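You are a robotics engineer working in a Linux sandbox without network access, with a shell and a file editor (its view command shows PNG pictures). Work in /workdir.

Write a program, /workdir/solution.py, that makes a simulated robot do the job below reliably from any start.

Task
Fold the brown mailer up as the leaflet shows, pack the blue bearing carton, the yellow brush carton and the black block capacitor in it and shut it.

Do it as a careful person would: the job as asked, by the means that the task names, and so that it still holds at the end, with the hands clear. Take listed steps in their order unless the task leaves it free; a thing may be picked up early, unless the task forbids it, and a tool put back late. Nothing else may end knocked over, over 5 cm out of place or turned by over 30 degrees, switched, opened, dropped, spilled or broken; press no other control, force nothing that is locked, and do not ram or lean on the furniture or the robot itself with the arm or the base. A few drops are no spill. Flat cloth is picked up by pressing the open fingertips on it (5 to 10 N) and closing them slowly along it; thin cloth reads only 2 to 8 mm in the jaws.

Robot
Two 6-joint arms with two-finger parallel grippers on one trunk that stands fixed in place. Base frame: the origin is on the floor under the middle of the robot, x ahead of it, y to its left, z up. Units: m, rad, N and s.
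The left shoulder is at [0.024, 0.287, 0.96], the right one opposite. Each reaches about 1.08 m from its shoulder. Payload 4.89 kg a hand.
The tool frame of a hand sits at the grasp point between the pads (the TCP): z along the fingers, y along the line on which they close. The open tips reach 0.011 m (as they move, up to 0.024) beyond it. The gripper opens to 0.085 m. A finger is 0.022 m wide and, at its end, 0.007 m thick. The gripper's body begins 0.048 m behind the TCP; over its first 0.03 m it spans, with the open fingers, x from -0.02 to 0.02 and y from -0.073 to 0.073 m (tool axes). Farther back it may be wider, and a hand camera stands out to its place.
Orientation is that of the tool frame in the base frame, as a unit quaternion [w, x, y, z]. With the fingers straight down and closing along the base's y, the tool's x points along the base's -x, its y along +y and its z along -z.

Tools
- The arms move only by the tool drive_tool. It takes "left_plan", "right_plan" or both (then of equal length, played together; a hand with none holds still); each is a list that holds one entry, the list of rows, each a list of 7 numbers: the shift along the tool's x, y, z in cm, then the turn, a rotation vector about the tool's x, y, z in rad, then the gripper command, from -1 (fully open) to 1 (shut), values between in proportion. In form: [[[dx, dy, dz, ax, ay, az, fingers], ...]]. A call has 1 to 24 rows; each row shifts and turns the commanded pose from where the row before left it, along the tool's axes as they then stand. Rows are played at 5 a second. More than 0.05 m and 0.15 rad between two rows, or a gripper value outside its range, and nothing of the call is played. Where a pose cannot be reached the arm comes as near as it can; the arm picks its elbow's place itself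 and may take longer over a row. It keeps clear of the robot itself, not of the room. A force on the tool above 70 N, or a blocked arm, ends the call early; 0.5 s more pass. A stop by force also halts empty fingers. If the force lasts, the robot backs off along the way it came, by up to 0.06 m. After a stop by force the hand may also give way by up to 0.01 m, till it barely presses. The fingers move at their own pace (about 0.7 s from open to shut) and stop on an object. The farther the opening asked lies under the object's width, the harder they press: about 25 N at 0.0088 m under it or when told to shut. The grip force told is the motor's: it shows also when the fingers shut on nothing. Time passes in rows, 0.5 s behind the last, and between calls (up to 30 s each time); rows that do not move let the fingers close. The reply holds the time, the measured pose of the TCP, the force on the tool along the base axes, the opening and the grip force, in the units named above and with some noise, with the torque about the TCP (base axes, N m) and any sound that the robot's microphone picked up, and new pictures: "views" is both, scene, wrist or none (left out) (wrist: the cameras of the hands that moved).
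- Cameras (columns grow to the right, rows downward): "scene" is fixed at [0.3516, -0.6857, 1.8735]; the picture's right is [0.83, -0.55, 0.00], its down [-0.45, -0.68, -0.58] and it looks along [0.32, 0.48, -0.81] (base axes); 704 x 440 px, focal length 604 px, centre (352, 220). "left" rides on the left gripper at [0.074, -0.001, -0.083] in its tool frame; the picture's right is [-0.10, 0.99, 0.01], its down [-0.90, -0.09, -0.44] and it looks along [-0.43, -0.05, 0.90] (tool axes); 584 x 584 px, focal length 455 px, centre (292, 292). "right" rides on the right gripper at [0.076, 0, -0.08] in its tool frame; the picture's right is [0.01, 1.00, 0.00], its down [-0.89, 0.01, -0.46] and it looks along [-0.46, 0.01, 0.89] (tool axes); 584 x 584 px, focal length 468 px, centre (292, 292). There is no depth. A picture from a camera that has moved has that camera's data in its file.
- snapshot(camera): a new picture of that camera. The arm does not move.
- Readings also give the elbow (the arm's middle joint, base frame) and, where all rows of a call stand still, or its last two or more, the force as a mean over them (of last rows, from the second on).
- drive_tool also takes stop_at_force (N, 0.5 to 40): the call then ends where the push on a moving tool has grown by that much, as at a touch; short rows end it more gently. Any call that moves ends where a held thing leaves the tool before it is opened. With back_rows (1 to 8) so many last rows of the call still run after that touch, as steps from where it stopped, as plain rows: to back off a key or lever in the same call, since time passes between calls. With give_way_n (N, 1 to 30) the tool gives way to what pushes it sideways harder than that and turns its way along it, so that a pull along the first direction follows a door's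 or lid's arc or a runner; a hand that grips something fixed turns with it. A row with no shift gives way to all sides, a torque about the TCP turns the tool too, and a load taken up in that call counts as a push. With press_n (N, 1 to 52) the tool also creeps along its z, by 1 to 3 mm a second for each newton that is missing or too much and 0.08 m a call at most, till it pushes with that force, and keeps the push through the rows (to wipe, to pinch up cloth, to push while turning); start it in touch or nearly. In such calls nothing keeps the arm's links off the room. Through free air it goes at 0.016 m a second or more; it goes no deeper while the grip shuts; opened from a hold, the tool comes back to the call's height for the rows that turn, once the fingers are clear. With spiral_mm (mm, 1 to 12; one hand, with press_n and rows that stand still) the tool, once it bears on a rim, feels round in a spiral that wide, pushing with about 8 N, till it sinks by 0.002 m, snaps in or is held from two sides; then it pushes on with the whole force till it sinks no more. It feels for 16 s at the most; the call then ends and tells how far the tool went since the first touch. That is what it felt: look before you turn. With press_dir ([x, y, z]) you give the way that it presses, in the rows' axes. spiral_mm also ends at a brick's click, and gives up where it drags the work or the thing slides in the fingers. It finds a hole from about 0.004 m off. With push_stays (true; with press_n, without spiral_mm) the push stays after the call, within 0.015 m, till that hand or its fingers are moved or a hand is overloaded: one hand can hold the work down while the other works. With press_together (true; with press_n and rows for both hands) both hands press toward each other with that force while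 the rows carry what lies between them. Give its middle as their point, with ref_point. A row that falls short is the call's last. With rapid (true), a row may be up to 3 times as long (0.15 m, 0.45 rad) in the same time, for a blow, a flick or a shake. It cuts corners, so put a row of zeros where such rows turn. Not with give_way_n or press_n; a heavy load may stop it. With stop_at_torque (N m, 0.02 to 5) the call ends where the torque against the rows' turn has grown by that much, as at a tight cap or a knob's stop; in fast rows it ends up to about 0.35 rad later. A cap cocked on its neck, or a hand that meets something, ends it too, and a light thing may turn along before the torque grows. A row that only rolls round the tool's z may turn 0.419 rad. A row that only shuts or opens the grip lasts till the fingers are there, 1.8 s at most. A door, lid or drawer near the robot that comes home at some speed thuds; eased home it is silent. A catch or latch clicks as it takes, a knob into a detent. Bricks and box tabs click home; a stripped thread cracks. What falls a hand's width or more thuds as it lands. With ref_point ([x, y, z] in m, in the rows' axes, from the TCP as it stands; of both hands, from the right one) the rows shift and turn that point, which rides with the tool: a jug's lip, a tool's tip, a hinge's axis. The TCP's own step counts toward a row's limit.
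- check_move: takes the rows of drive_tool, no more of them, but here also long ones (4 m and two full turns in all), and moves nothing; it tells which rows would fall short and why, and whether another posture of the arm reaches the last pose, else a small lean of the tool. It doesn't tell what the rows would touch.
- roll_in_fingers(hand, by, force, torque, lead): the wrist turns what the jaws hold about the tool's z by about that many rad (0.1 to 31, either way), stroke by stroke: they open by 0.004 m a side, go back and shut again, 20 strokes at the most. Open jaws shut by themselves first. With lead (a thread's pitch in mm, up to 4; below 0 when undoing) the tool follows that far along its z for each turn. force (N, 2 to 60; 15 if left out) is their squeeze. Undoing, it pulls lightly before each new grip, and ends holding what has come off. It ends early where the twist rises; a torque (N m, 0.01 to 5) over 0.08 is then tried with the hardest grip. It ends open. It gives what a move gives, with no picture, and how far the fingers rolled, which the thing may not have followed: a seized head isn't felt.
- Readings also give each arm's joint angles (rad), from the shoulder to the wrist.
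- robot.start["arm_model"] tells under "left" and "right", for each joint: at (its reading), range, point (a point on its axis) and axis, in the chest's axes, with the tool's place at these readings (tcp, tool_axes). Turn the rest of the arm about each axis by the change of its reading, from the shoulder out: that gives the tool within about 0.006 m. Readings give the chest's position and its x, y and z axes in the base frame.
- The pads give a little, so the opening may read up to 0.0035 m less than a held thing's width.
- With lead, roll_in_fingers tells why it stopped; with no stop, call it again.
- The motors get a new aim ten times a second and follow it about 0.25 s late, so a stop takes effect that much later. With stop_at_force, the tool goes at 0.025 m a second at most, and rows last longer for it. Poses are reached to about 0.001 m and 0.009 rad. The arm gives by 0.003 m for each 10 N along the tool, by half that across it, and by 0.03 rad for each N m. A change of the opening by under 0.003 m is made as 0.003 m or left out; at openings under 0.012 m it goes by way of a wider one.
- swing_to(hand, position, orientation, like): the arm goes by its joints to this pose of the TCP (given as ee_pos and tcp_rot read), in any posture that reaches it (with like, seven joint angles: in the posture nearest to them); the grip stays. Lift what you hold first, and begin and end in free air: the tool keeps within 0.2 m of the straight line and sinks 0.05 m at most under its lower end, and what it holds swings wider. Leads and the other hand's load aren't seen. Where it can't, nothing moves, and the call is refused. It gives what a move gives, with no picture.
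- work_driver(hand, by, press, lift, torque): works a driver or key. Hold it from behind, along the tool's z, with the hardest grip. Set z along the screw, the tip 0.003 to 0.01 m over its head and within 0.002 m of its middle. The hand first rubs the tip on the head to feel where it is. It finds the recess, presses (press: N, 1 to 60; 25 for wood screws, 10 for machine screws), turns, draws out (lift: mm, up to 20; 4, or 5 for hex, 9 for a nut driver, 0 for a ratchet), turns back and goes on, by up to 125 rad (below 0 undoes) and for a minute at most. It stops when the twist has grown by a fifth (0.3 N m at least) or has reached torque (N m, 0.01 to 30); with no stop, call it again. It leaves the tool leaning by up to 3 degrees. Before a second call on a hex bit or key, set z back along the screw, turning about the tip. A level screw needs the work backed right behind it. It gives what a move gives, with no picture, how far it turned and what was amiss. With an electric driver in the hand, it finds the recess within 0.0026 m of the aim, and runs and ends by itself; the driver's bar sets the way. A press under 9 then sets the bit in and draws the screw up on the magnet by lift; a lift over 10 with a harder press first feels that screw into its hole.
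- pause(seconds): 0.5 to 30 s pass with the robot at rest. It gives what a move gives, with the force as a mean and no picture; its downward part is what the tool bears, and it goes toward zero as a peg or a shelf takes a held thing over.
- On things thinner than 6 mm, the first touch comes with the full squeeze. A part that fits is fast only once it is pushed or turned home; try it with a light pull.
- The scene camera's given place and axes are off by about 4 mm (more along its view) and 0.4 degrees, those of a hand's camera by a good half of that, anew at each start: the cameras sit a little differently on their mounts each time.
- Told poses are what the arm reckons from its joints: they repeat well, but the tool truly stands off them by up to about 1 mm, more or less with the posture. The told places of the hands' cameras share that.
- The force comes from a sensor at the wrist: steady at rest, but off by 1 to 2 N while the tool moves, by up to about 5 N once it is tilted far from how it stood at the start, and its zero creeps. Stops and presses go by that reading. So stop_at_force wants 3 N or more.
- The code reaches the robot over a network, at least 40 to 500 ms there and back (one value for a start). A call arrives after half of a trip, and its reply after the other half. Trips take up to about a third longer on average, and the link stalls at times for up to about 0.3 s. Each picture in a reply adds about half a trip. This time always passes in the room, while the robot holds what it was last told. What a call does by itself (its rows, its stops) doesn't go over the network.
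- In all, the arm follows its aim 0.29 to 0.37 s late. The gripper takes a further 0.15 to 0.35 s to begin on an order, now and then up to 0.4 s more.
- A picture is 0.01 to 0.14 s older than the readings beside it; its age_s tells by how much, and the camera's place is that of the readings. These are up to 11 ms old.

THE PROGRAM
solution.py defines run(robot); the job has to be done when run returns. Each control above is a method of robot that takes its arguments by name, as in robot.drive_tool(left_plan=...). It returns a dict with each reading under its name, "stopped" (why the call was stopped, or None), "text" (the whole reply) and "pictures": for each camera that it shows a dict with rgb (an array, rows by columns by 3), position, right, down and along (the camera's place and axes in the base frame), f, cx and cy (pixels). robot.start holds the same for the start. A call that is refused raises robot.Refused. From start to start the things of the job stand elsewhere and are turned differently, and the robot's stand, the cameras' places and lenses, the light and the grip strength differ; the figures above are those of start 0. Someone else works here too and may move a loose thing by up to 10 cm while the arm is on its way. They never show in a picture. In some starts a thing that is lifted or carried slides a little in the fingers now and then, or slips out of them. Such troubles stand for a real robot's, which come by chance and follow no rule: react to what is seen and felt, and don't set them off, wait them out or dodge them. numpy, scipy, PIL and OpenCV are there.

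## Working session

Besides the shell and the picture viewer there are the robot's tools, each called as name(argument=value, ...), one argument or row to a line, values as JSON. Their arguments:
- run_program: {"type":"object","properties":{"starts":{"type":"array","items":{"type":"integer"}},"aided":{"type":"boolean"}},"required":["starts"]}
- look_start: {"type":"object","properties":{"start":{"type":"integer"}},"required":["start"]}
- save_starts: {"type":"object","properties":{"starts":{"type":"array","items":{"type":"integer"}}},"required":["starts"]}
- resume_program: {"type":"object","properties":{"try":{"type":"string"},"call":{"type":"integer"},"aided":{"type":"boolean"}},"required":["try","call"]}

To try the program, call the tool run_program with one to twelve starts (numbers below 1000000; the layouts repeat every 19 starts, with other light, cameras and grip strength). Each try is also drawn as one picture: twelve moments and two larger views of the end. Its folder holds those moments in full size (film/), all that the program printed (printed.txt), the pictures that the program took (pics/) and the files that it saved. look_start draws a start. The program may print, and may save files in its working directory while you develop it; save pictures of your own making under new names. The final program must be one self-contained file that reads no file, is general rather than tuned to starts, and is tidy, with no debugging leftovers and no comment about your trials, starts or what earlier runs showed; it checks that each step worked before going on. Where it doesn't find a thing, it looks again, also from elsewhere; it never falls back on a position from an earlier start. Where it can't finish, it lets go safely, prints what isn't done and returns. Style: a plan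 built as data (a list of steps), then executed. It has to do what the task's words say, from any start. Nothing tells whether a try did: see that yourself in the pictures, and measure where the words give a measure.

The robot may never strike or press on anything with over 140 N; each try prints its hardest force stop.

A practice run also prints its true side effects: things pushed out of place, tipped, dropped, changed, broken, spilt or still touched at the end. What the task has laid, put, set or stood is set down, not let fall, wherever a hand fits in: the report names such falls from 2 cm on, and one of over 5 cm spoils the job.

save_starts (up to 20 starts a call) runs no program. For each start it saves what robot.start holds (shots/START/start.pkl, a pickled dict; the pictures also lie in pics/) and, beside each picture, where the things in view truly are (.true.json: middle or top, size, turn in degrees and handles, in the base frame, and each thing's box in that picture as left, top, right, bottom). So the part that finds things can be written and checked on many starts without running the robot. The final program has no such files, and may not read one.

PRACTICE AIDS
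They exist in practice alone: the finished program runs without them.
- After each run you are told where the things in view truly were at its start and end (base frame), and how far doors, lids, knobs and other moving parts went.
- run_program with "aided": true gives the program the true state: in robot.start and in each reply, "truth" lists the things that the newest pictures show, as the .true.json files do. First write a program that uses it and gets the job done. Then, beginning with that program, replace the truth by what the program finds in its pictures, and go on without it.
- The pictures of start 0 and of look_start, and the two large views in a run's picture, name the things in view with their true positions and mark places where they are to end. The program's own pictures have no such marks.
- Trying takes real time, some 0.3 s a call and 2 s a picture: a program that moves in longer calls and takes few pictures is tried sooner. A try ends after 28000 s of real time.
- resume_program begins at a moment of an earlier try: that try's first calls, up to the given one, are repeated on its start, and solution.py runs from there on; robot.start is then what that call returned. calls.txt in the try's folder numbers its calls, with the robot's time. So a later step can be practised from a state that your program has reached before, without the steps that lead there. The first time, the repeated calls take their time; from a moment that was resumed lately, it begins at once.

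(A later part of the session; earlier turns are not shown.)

View /tmp/b.png

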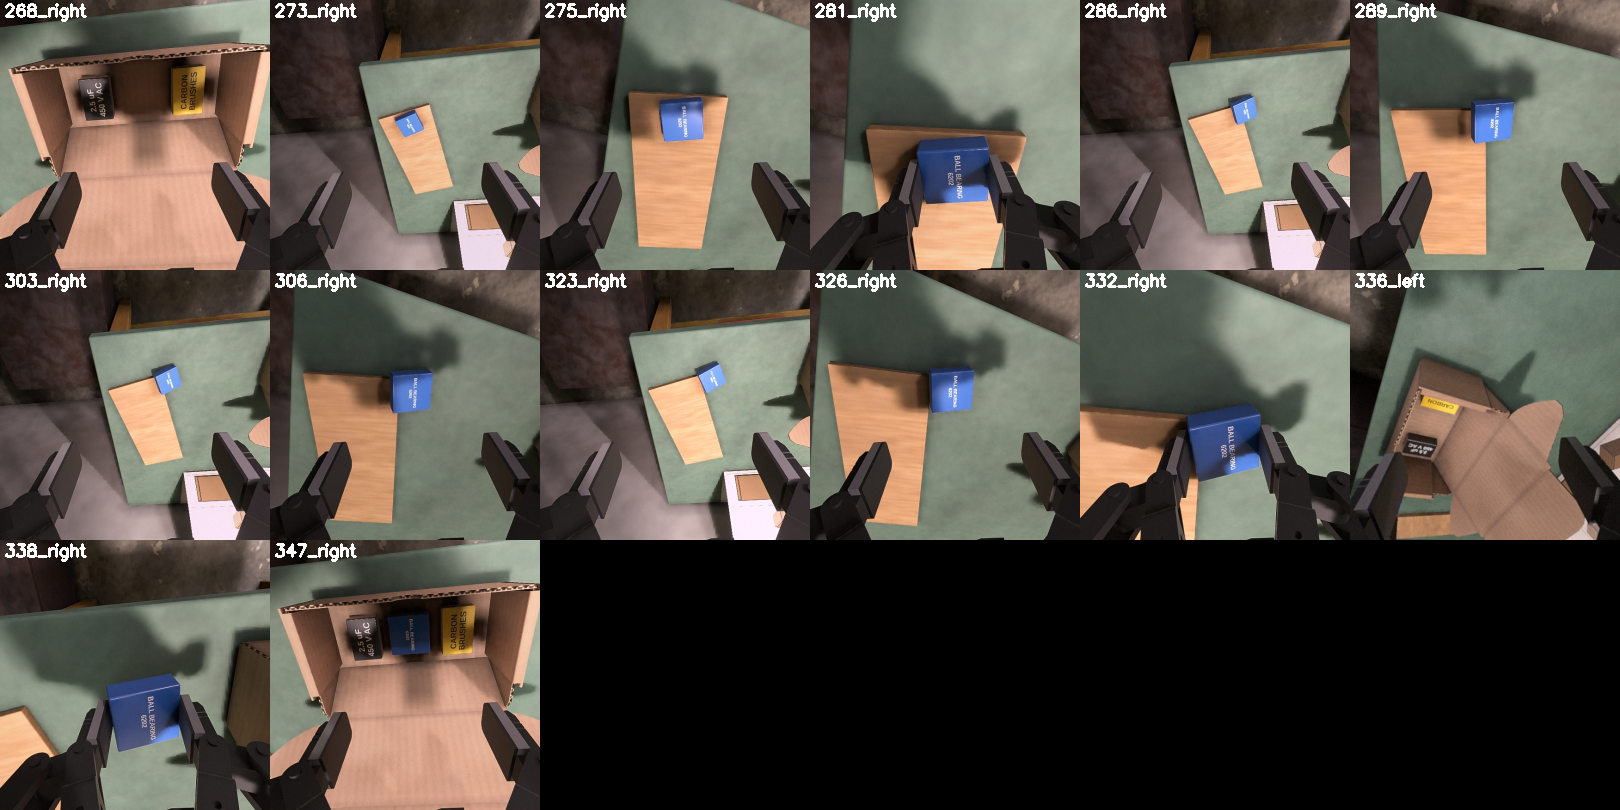

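View /tmp/c.png

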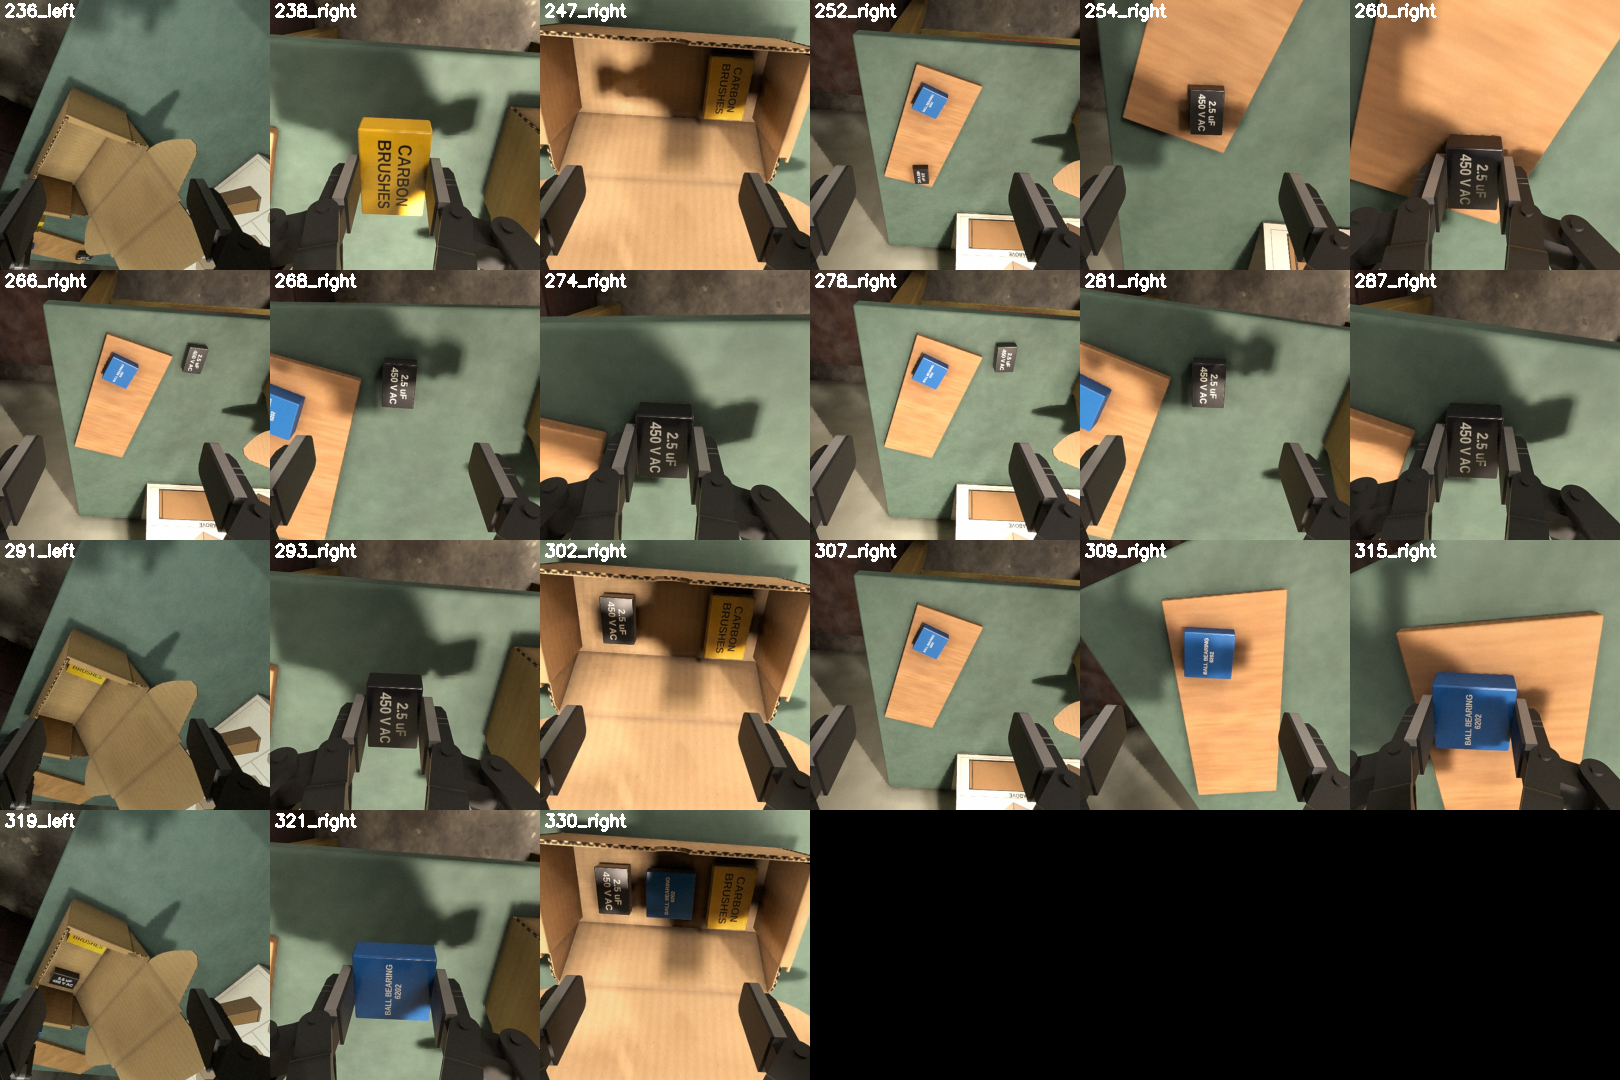

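```bash
cd /workdir && sed -n 958,993p solution.py; sed -n 1286,1394p solution.py; sed -n 1575,1670p solution.py; ls runs/082_start9008/film; cmp solution.py runs/082_start9008/solution.py && echo "same as tried"
python3 - <<'E'
import glob,cv2,numpy as np
ims=[]
for d in sorted(glob.glob('/workdir/runs/082_*')):
    f=sorted(glob.glob(d+'/pics/*_scene.png'))[-1]
    im=cv2.resize(cv2.imread(f),(528,330),interpolation=cv2.INTER_AREA)
    cv2.putText(im,d[-4:],(4,16),0,.55,(255,255,255),2); ims.append(im)
cv2.imwrite('/tmp/d.png',np.vstack([np.hstack(ims[i:i+3]) for i in range(0,12,3)]))
E
```

```text
def folded_arm(hand, lift, swivel=None, bend=157):
    swivel = np.interp(lift, (-6, -4, -2, 0, 4), (-40, -37, -27, -10, 12)) if swivel is None else swivel
    return Pose(hand.posed((swivel, lift, 0, bend, bend + lift, 90, 0)), OPEN)


def thread_elbow(hand):
    """Ease the folded arm's elbow round the inner side of the shoulder; give up at the first touch."""
    hand.move(folded_arm(hand, -9), step=15)
    try:
        for lift in np.arange(-9, 3, .15):
            hand.move(folded_arm(hand, lift))
    except Blocked:
        hand.move(folded_arm(hand, -22, bend=150), step=15)
        return False
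    hand.move(folded_arm(hand, 10), folded_arm(hand, 15, 15, 100), step=15)
    return True


def bring_elbows_forward(job):
    """An arm that is drawn far back has something standing beside it, which its elbow has to get past.

    Turning the shoulder round gives that thing the wider berth, so it is preferred where the work lies far out.
    """
    for hand in job.hands:
        if hand.joints[1] < -15:
            far_out = blank_in(job.look(*job.hands)).frame[0, 3] > BACKHANDED_NEAREST
            hand.move(folded_arm(hand, -22, hand.joints[0], 150), folded_arm(hand, -22, bend=150), step=15)
            if far_out or not thread_elbow(hand):
                for joints in SHOULDER_TURN:
                    hand.swing(joints)
                job.lead, job.aid = hand.other, hand
    return not job.lead.backhanded


# ---------------------------------------------------------------- finding the work

def pick(hand, block):
    """Grip the block low by the middle of its long sides and lift it; tells whether that worked."""
    def at(height, width):
        return over_block(hand, block, height, width)

    def squeezes(width):
        hand.move(at(GRIP_HEIGHT, width), step=4)
        hand.job.wait(.5)
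        return hand.width > width + 3

    loose = block.width + 14
    hand.jaws(loose)
    hand.move(at(28, loose), step=20)
    if not hand.move(at(GRIP_HEIGHT, loose), step=3, touch=5):
        if any(squeezes(block.width - less) for less in (4.5, 8, 11.5)) and abs(offset_in_jaws(hand, block)) < 10:
            hand.holds = 'thing'
            hand.move(at(32, hand.aim.width), step=8)
            return True
        hand.jaws(loose)
    hand.move(at(150, loose), step=20)
    return False


def release(hand, width):
    hand.holds = None
    hand.jaws(width)
    hand.job.wait(.5)


def set_on_table(hand):
    hand.move(hand.by(0, 0, -60), step=3, touch=4)
    release(hand, hand.width + 14)
    draw_back(hand)


def set_in_tray(hand, block):
    """Lift the thing over the side wall and set it down where there is room: at an end, else in the middle."""
    job, pitch = hand.job, hand.pitch
    width, tight, offset = hand.width, hand.aim.width, np.clip(offset_in_jaws(hand, block), -14, 14)
    end = max((1, -1, 0), key=lambda slot: min([40, *(abs(slot * END_SLOT - v) for v in job.packed)]))
    toward = end or 1

    def level(out, z, opening=tight):
        return job.right.at((2 - offset, out, z), (pitch, 0, 0), opening)

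    def inside(height, tilt, inset, opening=tight):
        """The thing's lower edge that faces the tray's middle is at this height over the floor."""
        edge = toward * (36 - inset if end else -width / 2)
        frame = job.mailer.frame @ shift(2 - offset, edge, CARD + height) @ turn(end * tilt * END_TILT, 0, 0)
        pose = job.right.at((0, -toward * width / 2, GRIP_HEIGHT), (pitch, 0, 0), width, frame=frame)
        return pose._replace(width=opening)

    hand.move(level(175, 92), level(0, 92), step=20)
    hand.move(inside(50, .6, 4), step=12)
    if not hand.move(inside(15, 1, 0), step=5, touch=5):
        hand.move(inside(-2, 1, 0), step=2, touch=4)
    release(hand, width + 7)
    hand.move(inside(18, 1, 2, width + 7), inside(55, .6, 8, width + 7), level(0, 105, width + 7), step=10)


def lies_in_tray(hand, colour, least_clarity):
    """Look for the thing in the tray, and note where it lies. Where its edges are faint, its colour must be plain."""
    job = hand.job
    floor = job.mailer.frame @ shift(0, 0, CARD)
    for place in ((25, 0, 130), (25, 30, 160), (25, -30, 160)):
        hand.move(hand.at(place, (0, 0, 0), OPEN))
        view = job.view(hand)
        for block in find_blocks(view, colour, floor, (-28, 28), (-78, 78), least_clarity):
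            v = apply(inv(floor), block.frame[:3, 3])[1]
            matching = (colour, None) if block.clarity > CLEAR else (colour,)
            if colour_of(view, block) in matching and all(abs(v - other) > 20 for other in job.packed):
                job.packed.append(v)
                return True
    return False


def pack(job, colour):
    """One hand fetches the thing; the other watches the tray, unless it has to keep off the board."""
    lead, aid = job.lead, job.aid
    if aid.backhanded:
        inspect(lead)
    aid.move(Pose(aid.posed(BACKHANDED_REST), OPEN) if aid.backhanded else aid.at(*LOOKOUT))
    block = hover_over(lead, colour)
    if not block or not pick(lead, block):
        return False
    way = [job.right.at((-15, out, 45), (lead.pitch, 0, 0), lead.aim.width) for out in (245, 220, 180)]
    if abs(lead.pitch) > MOST_PITCH:    # it has to be taken anew, from where the hand need not lean
        lead.move(*way[:2], step=20)
        set_on_table(lead)
        return False
    lead.move(*way, step=20)
    if not aid.backhanded:
        locate(job, aid)
        aid.move(aid.at((-60, 260, 200), (15, 0, 30), OPEN))
    try:
        set_in_tray(lead, block)
        packed = lies_in_tray(lead, colour, CLEAR) or lies_in_tray(lead, colour, CLEAR / 2)
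    except Slipped:
        draw_back(lead)
        packed = lies_in_tray(lead, colour, CLEAR)
    lead.move(lead.at((-10, 60, 170), (0, 0, 0), OPEN), lead.at((-10, 220, 220), (0, 0, 30), OPEN))
    return packed


# ---------------------------------------------------------------- shutting

SHUT = 85    # the least that the cameras read for a lid that is down


# ---------------------------------------------------------------- the plan

# An action returns whether what it then saw and felt shows that it worked.
Step = namedtuple('Step', 'text action arguments tries')

PLAN = [
    Step('bring the elbows forward', bring_elbows_forward, (), 1),
    Step('find the flat mailer', find_blank, (), 3),
    Step('feel the height of the table', feel_table, (), 3),
    Step('survey the table', survey, (), 3),
    Step('slide the front wall over the edge', slide_to_edge, (), 4),
    Step('grip the front wall', grip_front_wall, (), 1),
    Step('fold up the back wall', fold_back_wall, (), 1),
    Step('fold up the front wall', fold_front_wall, (), 1),
    Step('have the mailer in the right hand', take_front_wall, ('right',), 3),
    Step('fold in the left back ear', fold_back_ear, ('left',), 3),
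    Step('fold in the left front ear', fold_front_ear, ('left',), 3),
    Step('pass the mailer to the left hand', take_front_wall, ('left',), 3),
    Step('fold in the right back ear', fold_back_ear, ('right',), 3),
    Step('fold in the right front ear', fold_front_ear, ('right',), 3),
    Step('lift the right side flap', lift_side_flap, ('right',), 3),
    Step('roll the right side wall in', roll_side_wall, ('right',), 1),
    Step('make room at the left', shift_tray, ('left', ROOM_FOR_WING), 2),
    Step('pass the mailer to the right hand', take_front_wall, ('right',), 3),
    Step('lift the left side flap', lift_side_flap, ('left',), 3),
    Step('roll the left side wall in', roll_side_wall, ('left',), 1),
    Step('make room beside the board', shift_tray, ('right', ROOM_FOR_FLAP), 2),
    Step('let the tray stand by itself', set_tray_free, ('right',), 1),
    Step('pack the yellow brush carton', pack, ('yellow',), 5),
    Step('pack the black block capacitor', pack, ('black',), 5),
    Step('pack the blue bearing carton', pack, ('blue',), 5),
    Step('take the tray by its front wall', take_front_wall, ('aid',), 3),
    Step('bring the tray between the hands', centre_tray, (), 2),
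    Step('stand the lid up', stand_lid_up, (), 3),
    Step('fold in the first wing', fold_wing, ('lead',), 3),
    Step('take the tray in the other hand', take_front_beside_wing, (), 3),
    Step('fold in the second wing', fold_wing, ('aid',), 3),
    Step('hold the tray by its side wall', hold_side_wall, (), 1),
    Step('bend the tuck flap', bend_tuck, (), 2),
    Step('crease the tuck flap', crease_tuck, (), 3),
    Step('shut the lid', shut_lid, (), 1),
    Step('press the lid home', press_lid_home, (), 2),
    Step('take the hands away', clear_hands, (), 1),
]


def perform(job, step):
    for _ in range(step.tries):
        try:
            if step.action(job, *step.arguments):
                return
        except Slipped:
            continue
    raise Trouble('its check failed')


def let_go(job):
    """Set down what is carried, open the hands and draw them back from the work."""
    for hand in job.hands:
        try:
            if hand.holds == 'thing':
                hand.move(hand.by(0, 0, -120), step=3, touch=5)
            hand.holds = None
            if hand.aim.width < OPEN:
                hand.jaws(np.clip(hand.width + 10, 45, OPEN))
                draw_back(hand)
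        except (Trouble, Slipped, job.robot.Refused) as why:
            print(f'The {hand.name} hand could not draw back: {why}')


def run(robot):
    job = Job(robot)
    for number, step in enumerate(PLAN):
        try:
            perform(job, step)
        except (Trouble, robot.Refused) as why:
            let_go(job)
            print(f'Stopped at "{step.text}": {why}.')
            print('Not done:', '; '.join(rest.text for rest in PLAN[number:]))
            return
    print('The mailer is folded, packed and shut.')
00_0s.png
01_33s.png
02_102s.png
03_156s.png
04_231s.png
05_372s.png
06_410s.png
07_535s.png
08_613s.png
09_658s.png
10_775s.png
11_790s.png
same as tried
```

View /tmp/d.png

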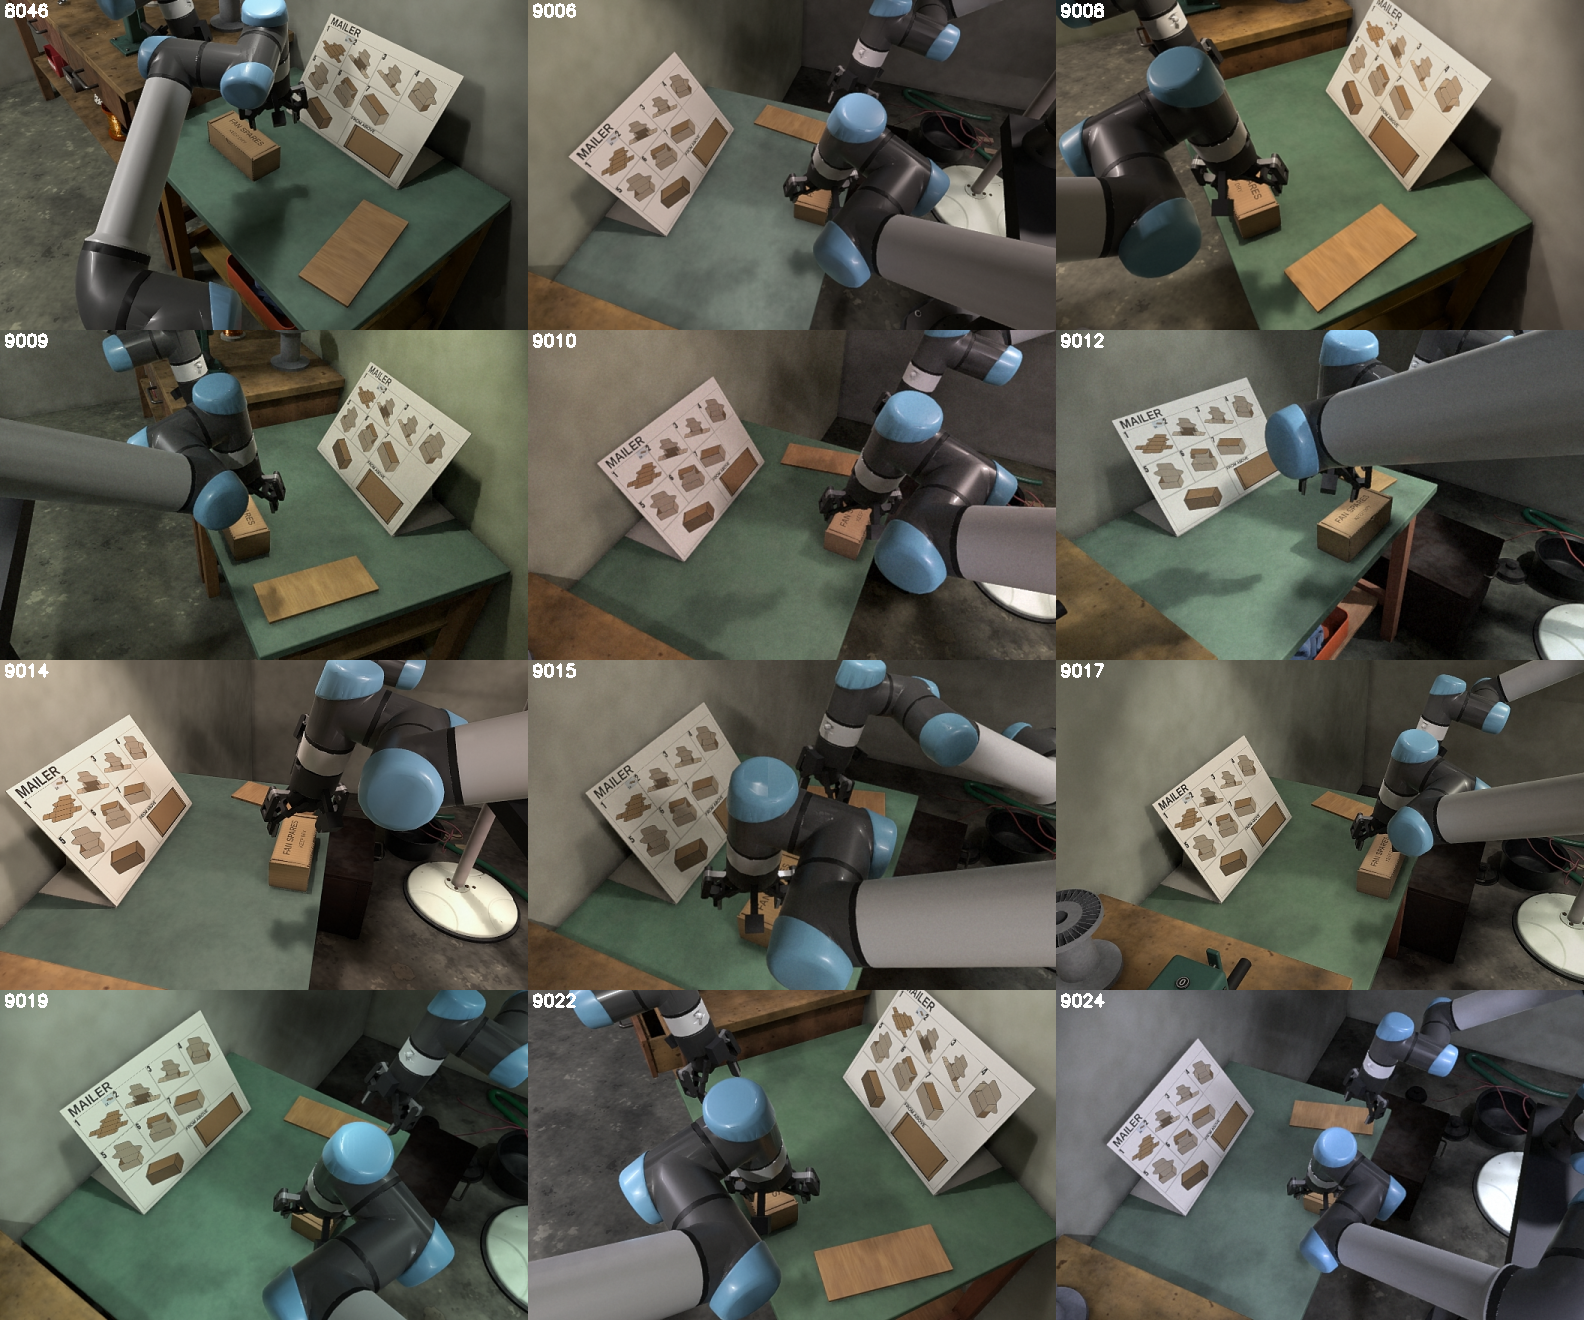

